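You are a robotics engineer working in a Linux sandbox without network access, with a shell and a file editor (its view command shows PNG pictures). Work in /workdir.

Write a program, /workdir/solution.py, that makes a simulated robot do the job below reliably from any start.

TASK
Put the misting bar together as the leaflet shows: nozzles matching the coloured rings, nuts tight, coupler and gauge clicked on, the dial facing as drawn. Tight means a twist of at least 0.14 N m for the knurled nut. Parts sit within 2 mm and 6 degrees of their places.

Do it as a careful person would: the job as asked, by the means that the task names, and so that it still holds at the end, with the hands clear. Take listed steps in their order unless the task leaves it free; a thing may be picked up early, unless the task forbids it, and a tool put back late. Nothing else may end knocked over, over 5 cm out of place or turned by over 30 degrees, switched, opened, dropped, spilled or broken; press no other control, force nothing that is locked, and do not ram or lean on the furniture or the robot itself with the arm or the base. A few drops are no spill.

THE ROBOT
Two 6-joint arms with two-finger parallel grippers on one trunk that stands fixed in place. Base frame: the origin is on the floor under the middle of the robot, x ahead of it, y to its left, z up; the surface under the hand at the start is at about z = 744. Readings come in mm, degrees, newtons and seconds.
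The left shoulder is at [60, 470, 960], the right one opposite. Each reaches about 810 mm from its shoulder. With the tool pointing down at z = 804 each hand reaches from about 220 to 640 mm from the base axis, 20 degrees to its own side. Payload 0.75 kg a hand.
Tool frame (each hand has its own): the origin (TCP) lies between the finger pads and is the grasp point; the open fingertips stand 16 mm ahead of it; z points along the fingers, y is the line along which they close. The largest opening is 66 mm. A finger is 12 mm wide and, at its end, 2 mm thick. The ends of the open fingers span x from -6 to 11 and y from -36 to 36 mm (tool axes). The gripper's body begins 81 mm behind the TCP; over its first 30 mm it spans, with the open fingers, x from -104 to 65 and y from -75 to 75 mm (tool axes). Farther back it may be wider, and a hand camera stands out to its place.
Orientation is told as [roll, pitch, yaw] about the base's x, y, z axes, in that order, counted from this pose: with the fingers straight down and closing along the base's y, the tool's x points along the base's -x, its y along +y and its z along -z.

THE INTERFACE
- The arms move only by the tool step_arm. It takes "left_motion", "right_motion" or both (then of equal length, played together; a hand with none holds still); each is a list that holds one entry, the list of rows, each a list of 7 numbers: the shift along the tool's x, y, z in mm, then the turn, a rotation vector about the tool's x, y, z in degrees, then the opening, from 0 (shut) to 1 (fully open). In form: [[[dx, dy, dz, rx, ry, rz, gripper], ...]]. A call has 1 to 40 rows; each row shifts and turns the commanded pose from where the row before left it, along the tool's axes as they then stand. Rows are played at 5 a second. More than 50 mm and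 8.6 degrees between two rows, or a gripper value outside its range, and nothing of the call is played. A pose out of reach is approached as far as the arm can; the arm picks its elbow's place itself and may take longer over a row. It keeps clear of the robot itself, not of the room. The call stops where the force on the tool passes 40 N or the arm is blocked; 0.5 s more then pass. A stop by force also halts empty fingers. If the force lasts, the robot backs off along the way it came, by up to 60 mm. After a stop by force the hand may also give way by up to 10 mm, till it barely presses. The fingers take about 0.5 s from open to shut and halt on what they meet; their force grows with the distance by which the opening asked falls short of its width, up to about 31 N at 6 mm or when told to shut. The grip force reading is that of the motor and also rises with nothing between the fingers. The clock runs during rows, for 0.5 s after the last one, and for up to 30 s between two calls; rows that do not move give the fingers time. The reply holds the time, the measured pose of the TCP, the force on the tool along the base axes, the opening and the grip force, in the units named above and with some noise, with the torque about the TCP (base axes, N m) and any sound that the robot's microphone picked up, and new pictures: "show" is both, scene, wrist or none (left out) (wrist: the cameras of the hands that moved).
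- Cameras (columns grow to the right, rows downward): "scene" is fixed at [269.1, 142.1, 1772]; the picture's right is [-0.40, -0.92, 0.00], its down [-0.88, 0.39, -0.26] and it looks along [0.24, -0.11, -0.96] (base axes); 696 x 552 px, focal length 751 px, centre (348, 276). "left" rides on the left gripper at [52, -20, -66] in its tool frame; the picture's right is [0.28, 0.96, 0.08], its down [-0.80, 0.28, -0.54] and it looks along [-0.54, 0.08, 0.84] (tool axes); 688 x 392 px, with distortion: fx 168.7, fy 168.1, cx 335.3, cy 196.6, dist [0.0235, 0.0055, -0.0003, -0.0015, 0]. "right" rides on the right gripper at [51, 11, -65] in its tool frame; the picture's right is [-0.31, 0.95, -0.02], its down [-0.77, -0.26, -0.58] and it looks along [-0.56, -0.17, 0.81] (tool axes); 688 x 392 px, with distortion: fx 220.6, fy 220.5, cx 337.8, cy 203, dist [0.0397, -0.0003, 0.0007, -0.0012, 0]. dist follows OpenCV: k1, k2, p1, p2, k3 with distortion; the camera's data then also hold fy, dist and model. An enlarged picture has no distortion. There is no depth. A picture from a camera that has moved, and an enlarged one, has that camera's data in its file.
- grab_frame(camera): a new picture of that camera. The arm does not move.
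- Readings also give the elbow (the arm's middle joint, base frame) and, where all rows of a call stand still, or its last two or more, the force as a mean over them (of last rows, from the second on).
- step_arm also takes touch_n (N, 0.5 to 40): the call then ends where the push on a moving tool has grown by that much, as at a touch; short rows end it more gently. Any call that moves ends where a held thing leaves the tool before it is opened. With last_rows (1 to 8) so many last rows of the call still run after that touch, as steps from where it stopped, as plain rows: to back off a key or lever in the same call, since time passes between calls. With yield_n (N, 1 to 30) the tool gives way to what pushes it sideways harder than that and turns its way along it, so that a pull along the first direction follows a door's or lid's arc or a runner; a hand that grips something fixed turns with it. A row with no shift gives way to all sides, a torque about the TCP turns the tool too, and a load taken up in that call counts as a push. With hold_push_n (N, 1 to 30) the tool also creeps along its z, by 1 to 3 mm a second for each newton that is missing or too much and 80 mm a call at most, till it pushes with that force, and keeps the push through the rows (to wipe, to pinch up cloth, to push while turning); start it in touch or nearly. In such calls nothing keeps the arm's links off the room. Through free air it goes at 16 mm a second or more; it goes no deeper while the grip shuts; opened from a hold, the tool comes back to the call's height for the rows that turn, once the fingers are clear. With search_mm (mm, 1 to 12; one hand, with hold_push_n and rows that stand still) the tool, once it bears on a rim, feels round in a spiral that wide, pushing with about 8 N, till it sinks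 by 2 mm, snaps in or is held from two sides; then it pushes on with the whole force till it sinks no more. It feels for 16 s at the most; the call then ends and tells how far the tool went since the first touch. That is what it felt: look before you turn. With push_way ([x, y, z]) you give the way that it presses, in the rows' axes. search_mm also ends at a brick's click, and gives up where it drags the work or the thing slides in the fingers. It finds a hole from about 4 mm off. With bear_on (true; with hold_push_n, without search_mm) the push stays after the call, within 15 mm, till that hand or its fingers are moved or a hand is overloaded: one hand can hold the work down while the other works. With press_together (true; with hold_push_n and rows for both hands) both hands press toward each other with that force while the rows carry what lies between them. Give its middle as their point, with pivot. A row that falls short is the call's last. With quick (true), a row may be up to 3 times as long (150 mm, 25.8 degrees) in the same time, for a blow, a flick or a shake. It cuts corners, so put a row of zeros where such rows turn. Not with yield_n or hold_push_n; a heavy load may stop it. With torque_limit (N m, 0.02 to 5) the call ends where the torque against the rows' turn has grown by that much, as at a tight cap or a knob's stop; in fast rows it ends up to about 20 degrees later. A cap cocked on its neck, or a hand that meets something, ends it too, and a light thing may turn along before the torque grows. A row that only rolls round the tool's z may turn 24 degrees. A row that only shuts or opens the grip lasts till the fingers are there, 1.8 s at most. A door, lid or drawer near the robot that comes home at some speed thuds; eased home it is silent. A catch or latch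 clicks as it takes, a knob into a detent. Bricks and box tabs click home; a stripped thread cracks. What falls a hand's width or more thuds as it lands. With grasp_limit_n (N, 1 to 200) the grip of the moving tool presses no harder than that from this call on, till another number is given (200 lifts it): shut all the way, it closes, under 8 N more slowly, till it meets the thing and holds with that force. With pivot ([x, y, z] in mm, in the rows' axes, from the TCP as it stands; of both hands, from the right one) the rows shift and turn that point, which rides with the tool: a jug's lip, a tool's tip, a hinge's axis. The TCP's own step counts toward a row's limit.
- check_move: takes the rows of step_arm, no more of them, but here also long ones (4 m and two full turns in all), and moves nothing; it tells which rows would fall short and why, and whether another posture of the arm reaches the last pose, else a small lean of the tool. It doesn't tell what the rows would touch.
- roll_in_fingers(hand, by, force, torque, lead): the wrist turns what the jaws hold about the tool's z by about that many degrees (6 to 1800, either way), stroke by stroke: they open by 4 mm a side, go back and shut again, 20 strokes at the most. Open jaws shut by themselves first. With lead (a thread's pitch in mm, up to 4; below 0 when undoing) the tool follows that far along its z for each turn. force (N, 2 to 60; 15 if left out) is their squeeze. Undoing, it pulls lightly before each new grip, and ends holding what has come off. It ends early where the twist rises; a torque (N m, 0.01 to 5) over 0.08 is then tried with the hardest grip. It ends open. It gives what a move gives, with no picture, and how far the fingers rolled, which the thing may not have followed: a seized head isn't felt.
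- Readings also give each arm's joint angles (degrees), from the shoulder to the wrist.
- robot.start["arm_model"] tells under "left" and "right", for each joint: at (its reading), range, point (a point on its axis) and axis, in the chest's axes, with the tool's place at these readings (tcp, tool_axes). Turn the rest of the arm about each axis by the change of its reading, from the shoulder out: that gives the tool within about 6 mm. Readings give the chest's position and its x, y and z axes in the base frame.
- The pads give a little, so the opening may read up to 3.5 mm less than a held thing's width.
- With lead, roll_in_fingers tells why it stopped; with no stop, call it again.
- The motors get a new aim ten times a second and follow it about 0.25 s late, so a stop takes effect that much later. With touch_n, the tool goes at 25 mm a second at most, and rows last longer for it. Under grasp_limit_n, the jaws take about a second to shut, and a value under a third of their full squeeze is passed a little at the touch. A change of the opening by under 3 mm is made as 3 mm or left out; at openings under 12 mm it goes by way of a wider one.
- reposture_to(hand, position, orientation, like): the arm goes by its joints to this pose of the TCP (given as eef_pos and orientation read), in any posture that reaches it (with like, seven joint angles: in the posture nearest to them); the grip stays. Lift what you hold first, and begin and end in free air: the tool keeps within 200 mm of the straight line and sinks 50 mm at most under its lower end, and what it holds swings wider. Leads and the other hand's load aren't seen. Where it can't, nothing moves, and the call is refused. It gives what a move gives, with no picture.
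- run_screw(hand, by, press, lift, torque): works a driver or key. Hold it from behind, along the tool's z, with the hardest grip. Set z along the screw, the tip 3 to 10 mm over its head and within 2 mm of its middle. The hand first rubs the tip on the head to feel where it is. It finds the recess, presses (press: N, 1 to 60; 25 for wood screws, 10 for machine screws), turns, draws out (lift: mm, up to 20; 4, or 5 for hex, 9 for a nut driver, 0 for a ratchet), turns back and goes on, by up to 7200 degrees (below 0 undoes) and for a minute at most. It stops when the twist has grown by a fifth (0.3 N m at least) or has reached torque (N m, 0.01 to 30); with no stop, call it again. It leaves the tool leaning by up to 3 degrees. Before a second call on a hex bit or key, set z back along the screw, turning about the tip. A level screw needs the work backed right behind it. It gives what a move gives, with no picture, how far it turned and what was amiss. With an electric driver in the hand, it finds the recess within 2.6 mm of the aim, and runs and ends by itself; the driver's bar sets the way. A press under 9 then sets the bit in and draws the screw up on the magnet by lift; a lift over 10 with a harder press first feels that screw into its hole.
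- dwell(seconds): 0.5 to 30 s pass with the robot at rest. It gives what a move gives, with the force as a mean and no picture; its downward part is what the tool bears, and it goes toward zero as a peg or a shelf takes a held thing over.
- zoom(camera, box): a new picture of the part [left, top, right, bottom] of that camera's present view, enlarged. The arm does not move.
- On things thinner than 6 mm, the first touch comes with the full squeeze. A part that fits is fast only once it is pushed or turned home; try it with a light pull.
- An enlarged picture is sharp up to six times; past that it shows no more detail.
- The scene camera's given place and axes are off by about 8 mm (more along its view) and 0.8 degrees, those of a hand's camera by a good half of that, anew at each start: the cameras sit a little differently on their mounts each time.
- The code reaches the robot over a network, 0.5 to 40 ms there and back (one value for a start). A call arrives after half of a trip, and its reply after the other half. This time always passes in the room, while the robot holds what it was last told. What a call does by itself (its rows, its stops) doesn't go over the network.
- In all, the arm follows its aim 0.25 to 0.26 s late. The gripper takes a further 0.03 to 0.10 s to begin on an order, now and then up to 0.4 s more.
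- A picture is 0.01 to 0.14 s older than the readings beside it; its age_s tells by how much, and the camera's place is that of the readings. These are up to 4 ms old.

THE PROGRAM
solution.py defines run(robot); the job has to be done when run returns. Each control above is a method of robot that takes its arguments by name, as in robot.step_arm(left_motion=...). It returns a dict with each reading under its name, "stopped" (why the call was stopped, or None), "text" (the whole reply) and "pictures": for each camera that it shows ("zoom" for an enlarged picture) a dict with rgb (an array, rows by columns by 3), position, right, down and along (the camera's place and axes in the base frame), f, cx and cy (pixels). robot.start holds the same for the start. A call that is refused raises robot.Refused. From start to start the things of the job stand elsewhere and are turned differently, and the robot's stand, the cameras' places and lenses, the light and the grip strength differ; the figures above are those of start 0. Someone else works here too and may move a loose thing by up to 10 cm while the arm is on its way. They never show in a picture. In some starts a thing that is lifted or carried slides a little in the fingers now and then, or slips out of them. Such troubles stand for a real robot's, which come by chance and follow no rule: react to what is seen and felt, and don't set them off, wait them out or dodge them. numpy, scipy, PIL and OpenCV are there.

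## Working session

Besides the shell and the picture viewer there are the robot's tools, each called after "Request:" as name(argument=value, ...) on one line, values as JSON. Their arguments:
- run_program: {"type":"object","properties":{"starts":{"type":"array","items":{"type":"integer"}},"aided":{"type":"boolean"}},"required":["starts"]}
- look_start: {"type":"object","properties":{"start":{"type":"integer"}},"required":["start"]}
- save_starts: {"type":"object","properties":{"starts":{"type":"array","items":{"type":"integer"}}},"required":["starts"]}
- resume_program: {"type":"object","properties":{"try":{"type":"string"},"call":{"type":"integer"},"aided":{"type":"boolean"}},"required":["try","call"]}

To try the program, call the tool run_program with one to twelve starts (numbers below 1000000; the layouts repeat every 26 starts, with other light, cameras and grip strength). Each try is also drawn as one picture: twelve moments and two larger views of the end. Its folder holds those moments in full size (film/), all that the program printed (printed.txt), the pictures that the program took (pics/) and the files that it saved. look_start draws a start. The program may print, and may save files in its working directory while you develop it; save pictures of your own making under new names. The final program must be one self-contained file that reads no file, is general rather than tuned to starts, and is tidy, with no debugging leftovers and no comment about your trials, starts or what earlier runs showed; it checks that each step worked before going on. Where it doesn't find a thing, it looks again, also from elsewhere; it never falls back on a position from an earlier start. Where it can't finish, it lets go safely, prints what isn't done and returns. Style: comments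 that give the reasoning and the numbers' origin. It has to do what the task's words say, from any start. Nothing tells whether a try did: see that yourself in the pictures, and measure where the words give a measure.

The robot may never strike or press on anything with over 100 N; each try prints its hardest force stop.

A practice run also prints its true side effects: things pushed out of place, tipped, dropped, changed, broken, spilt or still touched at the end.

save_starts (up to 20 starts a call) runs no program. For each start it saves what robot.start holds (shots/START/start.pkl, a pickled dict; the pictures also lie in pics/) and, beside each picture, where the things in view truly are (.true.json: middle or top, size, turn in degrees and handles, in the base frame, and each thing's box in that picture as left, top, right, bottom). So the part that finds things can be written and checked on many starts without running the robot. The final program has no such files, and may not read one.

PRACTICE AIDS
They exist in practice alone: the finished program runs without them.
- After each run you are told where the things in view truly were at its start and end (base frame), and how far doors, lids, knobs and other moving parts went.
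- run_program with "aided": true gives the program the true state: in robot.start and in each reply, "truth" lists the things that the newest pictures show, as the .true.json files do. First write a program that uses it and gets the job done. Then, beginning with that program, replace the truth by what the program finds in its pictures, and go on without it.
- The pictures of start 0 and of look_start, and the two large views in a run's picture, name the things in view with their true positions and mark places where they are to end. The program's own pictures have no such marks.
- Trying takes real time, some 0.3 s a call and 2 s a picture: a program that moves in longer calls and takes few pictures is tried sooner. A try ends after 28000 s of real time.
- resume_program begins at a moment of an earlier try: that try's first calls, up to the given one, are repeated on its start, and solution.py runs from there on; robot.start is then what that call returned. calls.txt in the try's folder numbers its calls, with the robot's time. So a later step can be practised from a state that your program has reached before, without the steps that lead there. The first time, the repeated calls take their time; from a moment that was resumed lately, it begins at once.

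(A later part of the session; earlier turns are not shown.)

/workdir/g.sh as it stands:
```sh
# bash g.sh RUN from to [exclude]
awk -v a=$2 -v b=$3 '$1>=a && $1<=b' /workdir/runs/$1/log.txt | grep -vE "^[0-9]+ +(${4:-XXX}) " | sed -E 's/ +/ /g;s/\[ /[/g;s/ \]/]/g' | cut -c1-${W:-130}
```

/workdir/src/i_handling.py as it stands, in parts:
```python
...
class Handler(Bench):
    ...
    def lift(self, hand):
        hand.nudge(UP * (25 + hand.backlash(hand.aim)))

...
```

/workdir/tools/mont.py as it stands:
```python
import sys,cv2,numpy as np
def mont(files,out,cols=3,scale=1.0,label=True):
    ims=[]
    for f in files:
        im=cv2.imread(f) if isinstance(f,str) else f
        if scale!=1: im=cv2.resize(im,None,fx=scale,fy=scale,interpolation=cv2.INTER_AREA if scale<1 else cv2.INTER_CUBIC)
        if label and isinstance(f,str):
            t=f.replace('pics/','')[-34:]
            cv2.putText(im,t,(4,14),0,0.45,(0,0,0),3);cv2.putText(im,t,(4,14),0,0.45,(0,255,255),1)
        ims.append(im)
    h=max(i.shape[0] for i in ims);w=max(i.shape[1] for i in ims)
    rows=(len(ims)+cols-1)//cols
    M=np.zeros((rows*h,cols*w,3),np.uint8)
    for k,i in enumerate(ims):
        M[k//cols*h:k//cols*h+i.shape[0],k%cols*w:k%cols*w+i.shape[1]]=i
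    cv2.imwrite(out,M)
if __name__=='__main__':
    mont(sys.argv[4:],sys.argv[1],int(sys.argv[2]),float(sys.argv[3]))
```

Request:
run_program(starts=[21,22,24,25,30,41])

```text
start 21: the program ran to its end; ended at 1286 s after 703 calls; force stops 0; side effects: none; picture: runs/038_start21/film.png
truly, at the start (base frame, mm): misting bar middle [533.0, 31.0, 778.0], turned -90.0 degrees; strainer middle [333.0, 232.0, 765.0], turned -135.0 degrees; red nozzle middle [371.0, -309.0, 756.0], turned -114.0 degrees; strainer middle [329.0, 119.0, 765.0], turned 13.0 degrees; yellow nozzle middle [382.0, -406.0, 756.0], turned 134.0 degrees; strainer middle [477.0, 323.0, 765.0], turned -11.0 degrees; green nozzle middle [341.0, 196.0, 756.0], turned -104.0 degrees; strainer middle [604.0, 80.0, 765.0], turned 85.0 degrees; green nozzle middle [385.0, -53.0, 756.0], turned -171.0 degrees; strainer middle [443.0, 326.0, 765.0], turned 154.0 degrees; yellow nozzle middle [614.0, -168.0, 756.0], turned 137.0 degrees; knurled nut middle [401.0, -361.0, 757.0], turned 54.0 degrees; knurled nut middle [444.0, 15.0, 757.0], turned -92.0 degrees; knurled nut middle [368.0, -269.0, 757.0], turned 13.0 degrees; knurled nut middle [329.0, -237.0, 757.0], turned -14.0 degrees; knurled nut middle [536.0, -233.0, 757.0], turned -32.0 degrees
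truly, at the end (base frame, mm): misting bar middle [527.0, 43.0, 778.0], turned -87.0 degrees; red nozzle middle [520.0, 162.0, 829.0], turned -168.0 degrees; yellow nozzle middle [534.0, -77.0, 829.0], turned -75.0 degrees; green nozzle middle [527.0, 42.0, 829.0], turned -156.0 degrees; green nozzle middle [530.0, -18.0, 829.0], turned 121.0 degrees; yellow nozzle middle [524.0, 102.0, 829.0], turned 113.0 degrees; knurled nut middle [534.0, -77.0, 821.0], turned 7.0 degrees; knurled nut middle [521.0, 162.0, 815.0], turned -111.0 degrees; knurled nut middle [527.0, 43.0, 815.0], turned -27.0 degrees; knurled nut middle [530.0, -17.0, 821.0], turned -61.0 degrees; knurled nut middle [524.0, 102.0, 815.0], turned -22.0 degrees; hose coupler middle [316.0, -158.0, 759.0], turned 175.0 degrees; pressure gauge middle [694.0, -306.0, 758.0], turned -78.0 degrees; strainer holder middle [407.0, 189.0, 756.0], turned -94.0 degrees
Stopped: the nut step didn't succeed after many tries.
Not done: nut at 60 mm is loose, nut at 120 mm is loose, coupler at -188 mm is missing, gauge at 188 mm is missing.

start 22: the program ran to its end; ended at 1510 s after 787 calls; force stops 0; side effects: none; picture: runs/038_start22/film.png
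truly, at the start (base frame, mm): misting bar middle [486.0, 125.0, 770.0], turned -88.0 degrees; strainer middle [307.0, -83.0, 756.0], turned -31.0 degrees; red nozzle middle [403.0, -17.0, 747.0], turned -78.0 degrees; strainer middle [584.0, 98.0, 756.0], turned -97.0 degrees; yellow nozzle middle [343.0, -245.0, 747.0], turned -86.0 degrees; strainer middle [240.0, 282.0, 756.0], turned 61.0 degrees; green nozzle middle [342.0, 96.0, 747.0], turned -178.0 degrees; strainer middle [269.0, 103.0, 756.0], turned 102.0 degrees; green nozzle middle [440.0, -188.0, 747.0], turned -118.0 degrees; strainer middle [410.0, 174.0, 756.0], turned -44.0 degrees; yellow nozzle middle [281.0, 60.0, 747.0], turned 43.0 degrees; knurled nut middle [652.0, -296.0, 748.0], turned 12.0 degrees; knurled nut middle [405.0, -136.0, 748.0], turned -77.0 degrees; knurled nut middle [409.0, -299.0, 748.0], turned 122.0 degrees; knurled nut middle [419.0, -90.0, 748.0], turned -48.0 degrees; knurled nut middle [579.0, -166.0, 748.0], turned 153.0 degrees
truly, at the end (base frame, mm): misting bar middle [448.0, 149.0, 770.0], turned -95.0 degrees; red nozzle middle [459.0, 268.0, 820.0], turned -107.0 degrees; yellow nozzle middle [438.0, 29.0, 820.0], turned -148.0 degrees; green nozzle middle [448.0, 149.0, 820.0], turned 67.0 degrees; green nozzle middle [443.0, 90.0, 820.0], turned -143.0 degrees; yellow nozzle middle [453.0, 209.0, 820.0], turned -55.0 degrees; knurled nut middle [453.0, 209.0, 806.0], turned 62.0 degrees; knurled nut middle [443.0, 89.0, 806.0], turned -22.0 degrees; knurled nut middle [448.0, 149.0, 806.0], turned -133.0 degrees; knurled nut middle [458.0, 268.0, 806.0], turned -80.0 degrees; knurled nut middle [437.0, 29.0, 806.0], turned -157.0 degrees; hose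 coupler middle [358.0, 448.0, 751.0], turned 12.0 degrees; pressure gauge middle [381.0, 385.0, 750.0], turned -63.0 degrees; strainer holder middle [329.0, 233.0, 748.0], turned -84.0 degrees
Stopped: the coupler step didn't succeed after many tries.
Not done: coupler at -188 mm is missing, gauge at 188 mm is missing.

start 24: the program ran to its end; ended at 1175 s after 726 calls; force stops 0; side effects: none; picture: runs/038_start24/film.png
truly, at the start (base frame, mm): misting bar middle [576.0, 168.0, 766.0], turned 91.0 degrees; strainer middle [414.0, 93.0, 753.0], turned -133.0 degrees; red nozzle middle [419.0, -120.0, 744.0], turned 93.0 degrees; strainer middle [520.0, 390.0, 753.0], turned -129.0 degrees; yellow nozzle middle [463.0, -67.0, 744.0], turned -133.0 degrees; strainer middle [432.0, 450.0, 753.0], turned -180.0 degrees; green nozzle middle [335.0, 132.0, 744.0], turned -42.0 degrees; strainer middle [416.0, 419.0, 753.0], turned -137.0 degrees; green nozzle middle [389.0, 144.0, 744.0], turned 26.0 degrees; strainer middle [326.0, 192.0, 753.0], turned -146.0 degrees; yellow nozzle middle [406.0, -241.0, 744.0], turned 147.0 degrees; knurled nut middle [477.0, 11.0, 745.0], turned -145.0 degrees; knurled nut middle [410.0, 10.0, 745.0], turned -119.0 degrees; knurled nut middle [464.0, -308.0, 745.0], turned 70.0 degrees; knurled nut middle [311.0, 410.0, 745.0], turned 137.0 degrees; knurled nut middle [486.0, -211.0, 745.0], turned 34.0 degrees
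truly, at the end (base frame, mm): misting bar middle [517.0, 184.0, 766.0], turned 83.0 degrees; red nozzle middle [501.0, 65.0, 817.0], turned 116.0 degrees; yellow nozzle middle [509.0, 124.0, 817.0], turned -131.0 degrees; green nozzle middle [516.0, 184.0, 817.0], turned -73.0 degrees; green nozzle middle [524.0, 243.0, 817.0], turned 16.0 degrees; yellow nozzle middle [532.0, 303.0, 817.0], turned 13.0 degrees; knurled nut middle [509.0, 124.0, 803.0], turned -140.0 degrees; knurled nut middle [524.0, 243.0, 809.0], turned -86.0 degrees; knurled nut middle [517.0, 184.0, 809.0], turned -83.0 degrees; knurled nut middle [532.0, 303.0, 809.0], turned 40.0 degrees; knurled nut middle [501.0, 65.0, 803.0], turned 66.0 degrees; hose coupler middle [527.0, -175.0, 747.0], turned -27.0 degrees; pressure gauge middle [638.0, -117.0, 746.0], turned 125.0 degrees; strainer holder middle [457.0, 244.0, 744.0], turned -86.0 degrees
Stopped: the nut step didn't succeed after many tries.
Not done: nut at 0 mm is loose, nut at 60 mm is loose, nut at 120 mm is loose, coupler at -188 mm is missing, gauge at 188 mm is missing.

start 25: the program ran to its end; ended at 1454 s after 729 calls; force stops 0; side effects: none; picture: runs/038_start25/film.png
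truly, at the start (base frame, mm): misting bar middle [477.0, 91.0, 765.0], turned -95.0 degrees; strainer middle [429.0, 351.0, 752.0], turned -19.0 degrees; red nozzle middle [568.0, 77.0, 743.0], turned 134.0 degrees; strainer middle [398.0, 249.0, 752.0], turned -108.0 degrees; yellow nozzle middle [247.0, -139.0, 743.0], turned 97.0 degrees; strainer middle [341.0, -34.0, 752.0], turned -96.0 degrees; green nozzle middle [255.0, 284.0, 743.0], turned -59.0 degrees; strainer middle [551.0, 352.0, 752.0], turned -42.0 degrees; green nozzle middle [309.0, -354.0, 743.0], turned -43.0 degrees; strainer middle [362.0, -119.0, 752.0], turned 153.0 degrees; yellow nozzle middle [270.0, -198.0, 743.0], turned 140.0 degrees; knurled nut middle [357.0, 75.0, 744.0], turned 173.0 degrees; knurled nut middle [258.0, 362.0, 744.0], turned 139.0 degrees; knurled nut middle [307.0, -63.0, 744.0], turned 138.0 degrees; knurled nut middle [399.0, -191.0, 744.0], turned -73.0 degrees; knurled nut middle [378.0, -18.0, 744.0], turned 173.0 degrees
truly, at the end (base frame, mm): misting bar middle [445.0, 100.0, 765.0], turned -97.0 degrees; red nozzle middle [458.0, 220.0, 816.0], turned 61.0 degrees; yellow nozzle middle [452.0, 160.0, 816.0], turned 100.0 degrees; green nozzle middle [445.0, 100.0, 816.0], turned 116.0 degrees; green nozzle middle [438.0, 41.0, 816.0], turned -112.0 degrees; yellow nozzle middle [432.0, -18.0, 816.0], turned 57.0 degrees; knurled nut middle [452.0, 160.0, 802.0], turned 77.0 degrees; knurled nut middle [459.0, 220.0, 802.0], turned 72.0 degrees; knurled nut middle [438.0, 41.0, 802.0], turned 167.0 degrees; knurled nut middle [432.0, -19.0, 802.0], turned -31.0 degrees; knurled nut middle [445.0, 100.0, 802.0], turned 140.0 degrees; hose coupler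 middle [364.0, 400.0, 746.0], turned -148.0 degrees; pressure gauge middle [505.0, -157.0, 745.0], turned 100.0 degrees; strainer holder middle [344.0, 236.0, 743.0], turned -92.0 degrees
Stopped: the coupler step didn't succeed after many tries.
Not done: coupler at -188 mm is missing, gauge at 188 mm is missing.

start 30: the program ran to its end; ended at 1288 s after 729 calls; force stops 0; side effects: none; picture: runs/038_start30/film.png
truly, at the start (base frame, mm): misting bar middle [530.0, -32.0, 764.0], turned -91.0 degrees; strainer middle [444.0, -81.0, 750.0], turned 97.0 degrees; red nozzle middle [503.0, -343.0, 741.0], turned 63.0 degrees; strainer middle [437.0, 241.0, 750.0], turned -63.0 degrees; yellow nozzle middle [376.0, -95.0, 741.0], turned 174.0 degrees; strainer middle [586.0, 197.0, 750.0], turned 161.0 degrees; green nozzle middle [418.0, -196.0, 741.0], turned 143.0 degrees; strainer middle [360.0, 221.0, 750.0], turned 90.0 degrees; green nozzle middle [460.0, 160.0, 741.0], turned 24.0 degrees; strainer middle [289.0, -100.0, 750.0], turned 35.0 degrees; yellow nozzle middle [352.0, 60.0, 741.0], turned -117.0 degrees; knurled nut middle [621.0, -125.0, 743.0], turned -129.0 degrees; knurled nut middle [377.0, -142.0, 743.0], turned 35.0 degrees; knurled nut middle [387.0, -375.0, 743.0], turned -139.0 degrees; knurled nut middle [325.0, -440.0, 743.0], turned 94.0 degrees; knurled nut middle [403.0, -287.0, 743.0], turned 166.0 degrees
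truly, at the end (base frame, mm): misting bar middle [454.0, -24.0, 764.0], turned -77.0 degrees; red nozzle middle [427.0, 94.0, 814.0], turned 43.0 degrees; yellow nozzle middle [480.0, -140.0, 814.0], turned 161.0 degrees; green nozzle middle [467.0, -82.0, 814.0], turned -171.0 degrees; green nozzle middle [454.0, -24.0, 814.0], turned -30.0 degrees; yellow nozzle middle [441.0, 35.0, 814.0], turned -165.0 degrees; knurled nut middle [454.0, -24.0, 801.0], turned -92.0 degrees; knurled nut middle [427.0, 93.0, 801.0], turned 25.0 degrees; knurled nut middle [480.0, -141.0, 807.0], turned -175.0 degrees; knurled nut middle [467.0, -82.0, 807.0], turned -96.0 degrees; knurled nut middle [441.0, 35.0, 801.0], turned 160.0 degrees; hose coupler middle [600.0, -246.0, 745.0], turned -140.0 degrees; pressure gauge middle [624.0, 45.0, 744.0], turned -32.0 degrees
Stopped: the nut step didn't succeed after many tries.
Not done: nut at 60 mm is loose, nut at 120 mm is loose, coupler at -188 mm is missing, gauge at 188 mm is missing.

start 41: the program ran to its end; ended at 1089 s after 673 calls; force stops 0; side effects: none; picture: runs/038_start41/film.png
truly, at the start (base frame, mm): misting bar middle [585.0, 147.0, 775.0], turned 94.0 degrees; strainer middle [557.0, 388.0, 762.0], turned -86.0 degrees; red nozzle middle [365.0, 428.0, 753.0], turned -33.0 degrees; strainer middle [362.0, 338.0, 762.0], turned 74.0 degrees; yellow nozzle middle [408.0, -232.0, 753.0], turned 31.0 degrees; strainer middle [422.0, 111.0, 762.0], turned 78.0 degrees; green nozzle middle [327.0, 185.0, 753.0], turned -125.0 degrees; strainer middle [490.0, 280.0, 762.0], turned -98.0 degrees; green nozzle middle [478.0, 88.0, 753.0], turned 23.0 degrees; strainer middle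 [418.0, 30.0, 762.0], turned 156.0 degrees; yellow nozzle middle [437.0, -89.0, 753.0], turned 48.0 degrees; knurled nut middle [361.0, 22.0, 754.0], turned 55.0 degrees; knurled nut middle [581.0, -156.0, 754.0], turned 178.0 degrees; knurled nut middle [453.0, -152.0, 754.0], turned -177.0 degrees; knurled nut middle [381.0, 124.0, 754.0], turned 24.0 degrees; knurled nut middle [294.0, 48.0, 754.0], turned 138.0 degrees
truly, at the end (base frame, mm): misting bar middle [538.0, 178.0, 775.0], turned 90.0 degrees; red nozzle middle [537.0, 58.0, 826.0], turned -161.0 degrees; yellow nozzle middle [537.0, 118.0, 826.0], turned 133.0 degrees; green nozzle middle [537.0, 178.0, 826.0], turned -162.0 degrees; green nozzle middle [537.0, 238.0, 826.0], turned -4.0 degrees; yellow nozzle middle [538.0, 298.0, 826.0], turned 9.0 degrees; knurled nut middle [538.0, 298.0, 818.0], turned 144.0 degrees; knurled nut middle [538.0, 58.0, 812.0], turned 166.0 degrees; knurled nut middle [538.0, 118.0, 812.0], turned -130.0 degrees; knurled nut middle [538.0, 238.0, 818.0], turned 145.0 degrees; knurled nut middle [538.0, 178.0, 818.0], turned 87.0 degrees; hose coupler middle [387.0, 269.0, 756.0], turned 78.0 degrees; pressure gauge middle [390.0, -29.0, 755.0], turned 93.0 degrees; strainer holder middle [439.0, 272.0, 753.0], turned -92.0 degrees
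Stopped: the nut step didn't succeed after many tries.
Not done: nut at 0 mm is loose, nut at 60 mm is loose, nut at 120 mm is loose, coupler at -188 mm is missing, gauge at 188 mm is missing.
```

```bash
cd /workdir; python3 tools/summ.py 038
```

```text
== 038_start21 strokes 23 3:0.31 2:0.29 2:0.28
18 gone gauge [725.4 -291.2 756.2] ; 51 slid strainer 0.87 1.00 [0.3 0. -1. 0.1 -0.8 -1.4] ; 60 gone coupler [328.7 -158.5 755.8] ; 76 slid strainer 0.30 1.00 [0.3 -0.3 -1.4 -0.2 -0.7 1.1] ; 76 seated True [0.5 -0.6 -1.7 0. -0.1 1.1] ; 177 slid yellow nozzle 0.55 0.97 [0.2 -0.4 -0.7 0.3 -0.1 0.3] ; 179 gone green nozzle [373.5 -51.8 742.6] ; 207 gone nut [433. 16.7 742.6] ; 249 slid yellow nozzle 0.23 1.00 [1.1 -0.8 -0.6 -0.1 0.1 -0.1] ; 249 seated True [1.6 -1.3 -0.4 0.6 0.2 -0.1] ; 398 slid nut 0.72 0.94 [-0.2 -0. -0.6 0.7 1. 1.4] ; 398 seated True [-0.6 0.5 -1.6 0.3 0.7 1.4] ; 600 unseated nut 60 ; 612 gone nut [228.1 303.1 758.4] ; 616 gone nut [249.4 302.6 758.5] ; 620 gone nut [228.3 303.2 758.5] ; 624 gone nut [249.5 303.1 758.5] ; 626 reseated nut 60 ; 702 UNFINISHED the nut step didn't succeed after many tries
== 038_start22 strokes 27 5:0.30 2:0.27 6:0.39 2:0.27 2:0.27
7 gone strainer [587.8 92.7 741.7] ; 76 gone nut [417.7 -94.6 739.6] ; 76 gone nut [576.7 -172.5 739.6] ; 83 gone nut [572.2 -169.3 739.3] ; 107 gone nut [415.3 -93.5 739.2] ; 146 slid strainer 0.36 1.00 [-0.3 -0.3 -1.2 -0. -0.3 -0.3] ; 195 landed 1 [1.4 -2.7 2.7 -0.2 -0.2 0.2] ; 213 slid red nozzle 0.56 1.00 [0. -0.4 -1.7 -0.5 0.3 -6.9] ; 213 seated True [0.6 -1.2 -1.6 0.1 -0. -6.9] ; 287 slid nut 0.30 0.96 [0.4 -0.4 -1.6 0.5 1.2 4.6] ; 287 seated True [0.3 -0.3 -1.9 0.2 0.9 4.6] ; 325 unseated strainer 60 ; 325 unseated nut 120 ; 328 reseated strainer 60 ; 330 unseated yellow nozzle 120 ; 340 gone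 nut [208.2 -87.2 755.8] ; 340 reseated nut 120 ; 358 gone yellow nozzle [569.6 -78.5 748.8] ; 358 reseated yellow nozzle 120 ; 365 slid bar 0.39 0.95 [-4.9 6.3 0. 0. 0. -1.4] ; 560 stiff -60 70 58.35 ; 786 UNFINISHED the coupler step didn't succeed after many tries
== 038_start24 strokes 21 2:0.37 2:0.31
133 slid strainer 0.81 0.97 [0. -0.1 -0.7 -0.5 0.2 4.6] ; 284 inserted yellow nozzle 120 4.48 ; 294 inserted yellow nozzle 120 4.61 ; 298 unseated strainer 0 ; 309 reseated strainer 0 ; 339 unseated yellow nozzle -60 ; 339 unseated yellow nozzle 120 ; 342 reseated yellow nozzle -60 ; 342 reseated yellow nozzle 120 ; 375 unseated green nozzle 0 ; 390 reseated green nozzle 0 ; 391 slid nut 0.81 0.96 [0.2 0.3 -0.5 -0.2 0.1 -1.5] ; 416 inserted nut -120 9.35 ; 457 landed 1 [1.3 2.5 3.3 0.4 0.1 0.1] ; 599 ROOM a nut can't be turned 13.34 [-34.6 20.] ; 725 UNFINISHED the nut step didn't succeed after many tries
== 038_start25 strokes 27 6:0.32 5:0.27 4:0.27 2:0.28 4:0.27
11 gone gauge [469.2 -157.4 749.9] ; 158 slid strainer 0.22 0.91 [1.6 -0. -0.9 1.6 -5.1 -4.9] ; 158 seated True [1.7 0.1 -0.7 1.5 -4.4 -4.9] ; 233 landed 1 [3.2 -2.5 1.7 -0.8 -0.7 -0.] ; 728 UNFINISHED the coupler step didn't succeed after many tries
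== 038_start30 strokes 27 4:0.29 4:0.29 5:0.29
103 inserted strainer 120 2.89 ; 117 landed 1 [2.1 -3. 1.3 -0.4 -0.3 -0.5] ; 139 slid strainer 0.86 1.00 [-0. -0.1 -1.7 -1.4 0.5 -1.1] ; 139 seated True [-0.2 -0.4 -1.5 0. -0.2 -1.1] ; 279 slid red nozzle 0.42 1.00 [0.2 -0.1 -0.8 0.2 0. -0.5] ; 354 slid nut 0.63 0.90 [0.3 -0.3 -0.4 -0.3 -0.3 2.7] ; 383 slid nut 0.86 0.99 [-0.2 -0.3 -0.4 -0.2 0.4 1.5] ; 622 unseated nut 60 ; 634 gone nut [300.6 -661.6 746.2] ; 638 gone nut [322.9 -661.4 746.2] ; 640 reseated nut 60 ; 653 gone rack [401. 94.1 730.] ; 728 UNFINISHED the nut step didn't succeed after many tries
== 038_start41 strokes 23 2:0.30 2:0.31
15 gone nut [326.1 109.8 742.3] ; 107 slid strainer 0.82 1.00 [-0.2 0.8 -0.9 0.7 -0.7 0.1] ; 107 seated True [-0.6 1.5 -1.1 0.3 0.3 0.1] ; 155 inserted strainer -120 2.40 ; 182 gone nut [406.2 -28.7 742.5] ; 189 unseated strainer 60 ; 200 reseated strainer 60 ; 267 slid yellow nozzle 0.42 1.00 [0.2 -0.3 -1.3 0.1 -0.1 0.1] ; 331 unseated yellow nozzle -60 ; 356 reseated yellow nozzle -60 ; 414 ROOM a nut can't be turned 15.71 [-34.6 20.] ; 672 UNFINISHED the nut step didn't succeed after many tries
```

```bash
cd /workdir; python3 -c "
import numpy as np; print(np.True_+True, sum([np.True_+True]))"; grep -h SAVED runs/038_start25/log.txt | tr '\n' ' '; echo; for a in "21 600" "22 325" "24 339" "24 375" "30 622" "41 331"; do set -- $a; bash g.sh 038_start$1 $2 $2 'land|LEG' | tr '\n' ' '; echo; done; rm -f v/a.png; python3 - <<'E'
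import glob,os
for s,n in ((21,600),(22,325),(24,339),(30,622)):
    print(s,[os.path.basename(f) for f in sorted(glob.glob(f'/workdir/runs/038_start{s}/pics/*.png')) if abs(int(os.path.basename(f).split('_')[0])-n)<40][:3])
E
python3 tools/mont.py v/a.png 2 1 runs/038_start21/d0600.jpg runs/038_start22/d0325.jpg runs/038_start24/d0339.jpg runs/038_start30/d0622.jpg
```

```text
True 1
26 SAVED prep 158 SAVED p10 270 SAVED p20 402 SAVED p25 
600 see left bar0.97/775 lea0.98/233 gre0.79/29 nut0.38/118 600 unseated nut 60 600 see left nut0.89/36 nut0.96/103 
325 see right bar0.96/426 lea1.00/92 rac0.92/526 gau0.88/244 cou0.96/164 str1.00/28 str0.33/36 325 unseated strainer 60 325 see right gre0.96/32 gre0.81/63 yel1.00/21 nut0.18/44 325 unseated nut 120 
339 see left bar0.95/1040 lea0.91/337 str0.44/37 str0.93/30 str0.64/30 yel0.25/89 339 unseated yellow nozzle -60 339 see left gre0.89/71 gre0.73/26 yel0.21/53 339 unseated yellow nozzle 120 339 see left nut0.96/109 
375 see left bar0.96/795 lea0.66/410 gau0.77/210 cou0.97/171 nut1.00/146 nut1.00/55 str0.91/32 str0.15/24 str0.66/29 red0.95/57 ye 375 unseated green nozzle 0 375 see left gre0.64/11 nut0.97/63 
622 see right bar0.98/205 rac0.91/474 gau0.96/222 gre0.96/23 nut0.39/51 622 unseated nut 60 622 see right nut0.99/95 
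331 see left bar0.94/807 lea1.00/239 nut1.00/125 nut1.00/152 str0.83/30 str0.32/26 str0.19/30 red0.94/56 yel0.22/60 331 unseated yellow nozzle -60 331 see left gre0.89/62 gre0.32/31 nut0.87/126 nut0.75/24 
21 ['561_left.png', '574_left.png', '586_left.png']
22 ['298_right.png', '299_zoom.png', '302_right.png']
24 ['300_right.png', '306_left.png', '315_left.png']
30 ['586_left.png', '596_left.png', '605_left.png']
```

View /workdir/v/a.png

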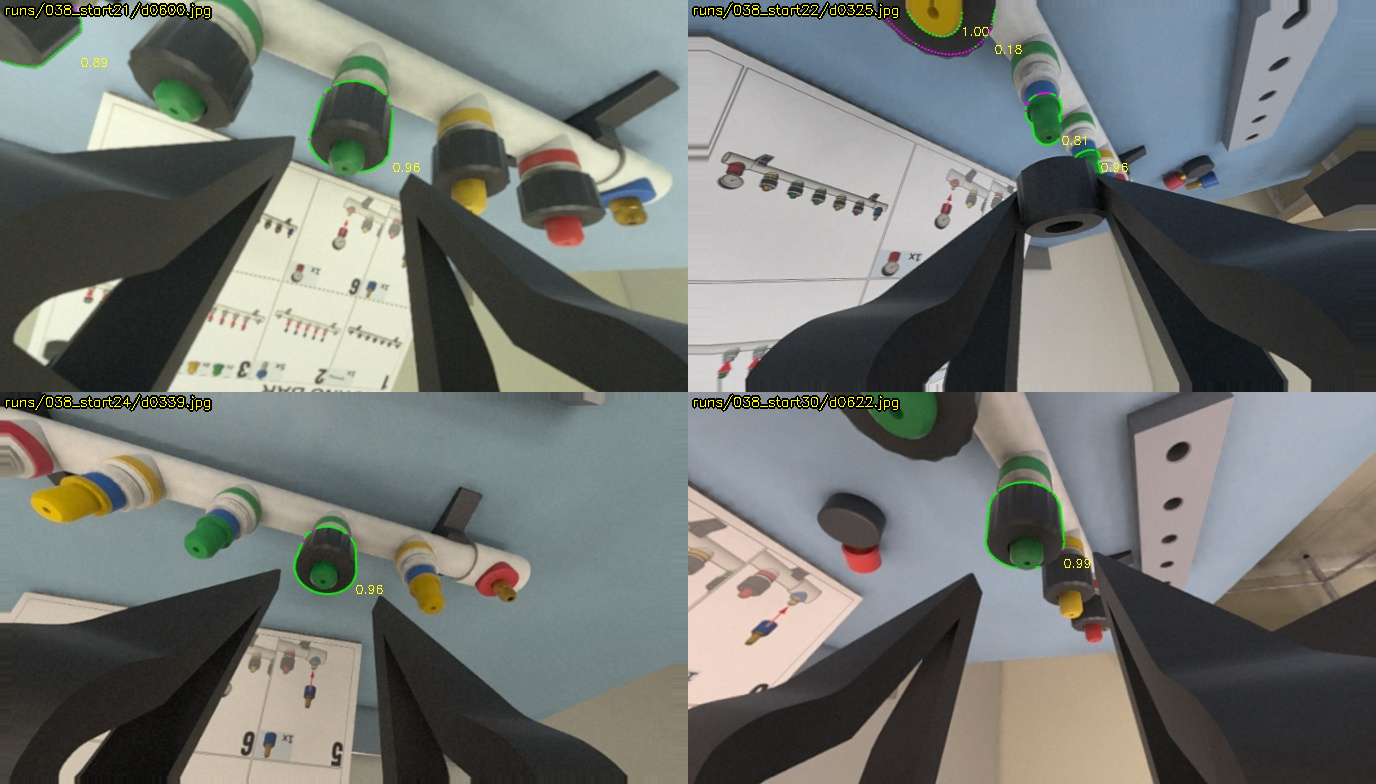

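```bash
cd /workdir
bash g.sh 038_start21 601 626 'land' | cut -c1-100 | head -14;  bash g.sh 038_start22 76 83 'land|landed'| cut -c1-100;  bash g.sh 038_start30 623 634 'land|landed'| cut -c1-100; rm -f v/a.png; python3 tools/mont.py v/a.png 2 1 runs/038_start21/d0612.jpg runs/038_start30/d0634.jpg runs/038_start22/d0076.jpg runs/038_start22/d0107.jpg
```

```text
603 landed 0 [0.4 0.6 0.4 0.7 0.5 0.3]
604 took nut 30.20 31.60
604 stroke 0 left 110 nut 61.89 bar [515.6 42.5] -88.78
610 see scene +nut0.72/108 nut0.69/108
610 LEG nut [228.1 303.1] left cost 2.5 to 60 lean [34.2 55.]
612 see left nut0.30/101
612 gone nut [228.1 303.1 758.4]
612 see left 
614 see scene +nut0.79/108 nut0.79/108
614 LEG nut [249.4 302.6] left cost 7.4 to [335.7 50. 758.4] lean [9.2 10.]
616 see left bar0.66/80 rac0.84/176 nut0.00/108
616 gone nut [249.4 302.6 758.5]
616 see left 
618 see scene +nut0.76/108 nut0.69/108
76 see left bar0.64/35 gre0.85/63 yel1.00/53 str0.88/67 nut0.16/130
76 gone nut [417.7 -94.6 739.6]
76 see left nut0.60/116 nut0.22/120
76 gone nut [576.7 -172.5 739.6]
76 see left nut1.00/134 +nut0.99/130 nut0.99/130 +nut1.00/120 nut1.00/120
80 took strainer 16.30 17.80
83 see left bar0.93/346 lea0.96/54 red1.00/70 yel1.00/88 gre1.00/83 str0.92/69 nut0.27/53
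83 gone nut [572.2 -169.3 739.3]
83 see left nut0.50/55
626 took nut 30.80 31.60
626 stroke 0 right 105 nut 63.58 bar [474.3 -2.9] -76.75
632 see scene +nut0.71/113 nut0.69/117
632 LEG nut [300.6 -661.6] right cost 2.2 to 60 lean [43.3 50.]
634 see right nut0.08/103
634 gone nut [300.6 -661.6 746.2]
634 see right 
```

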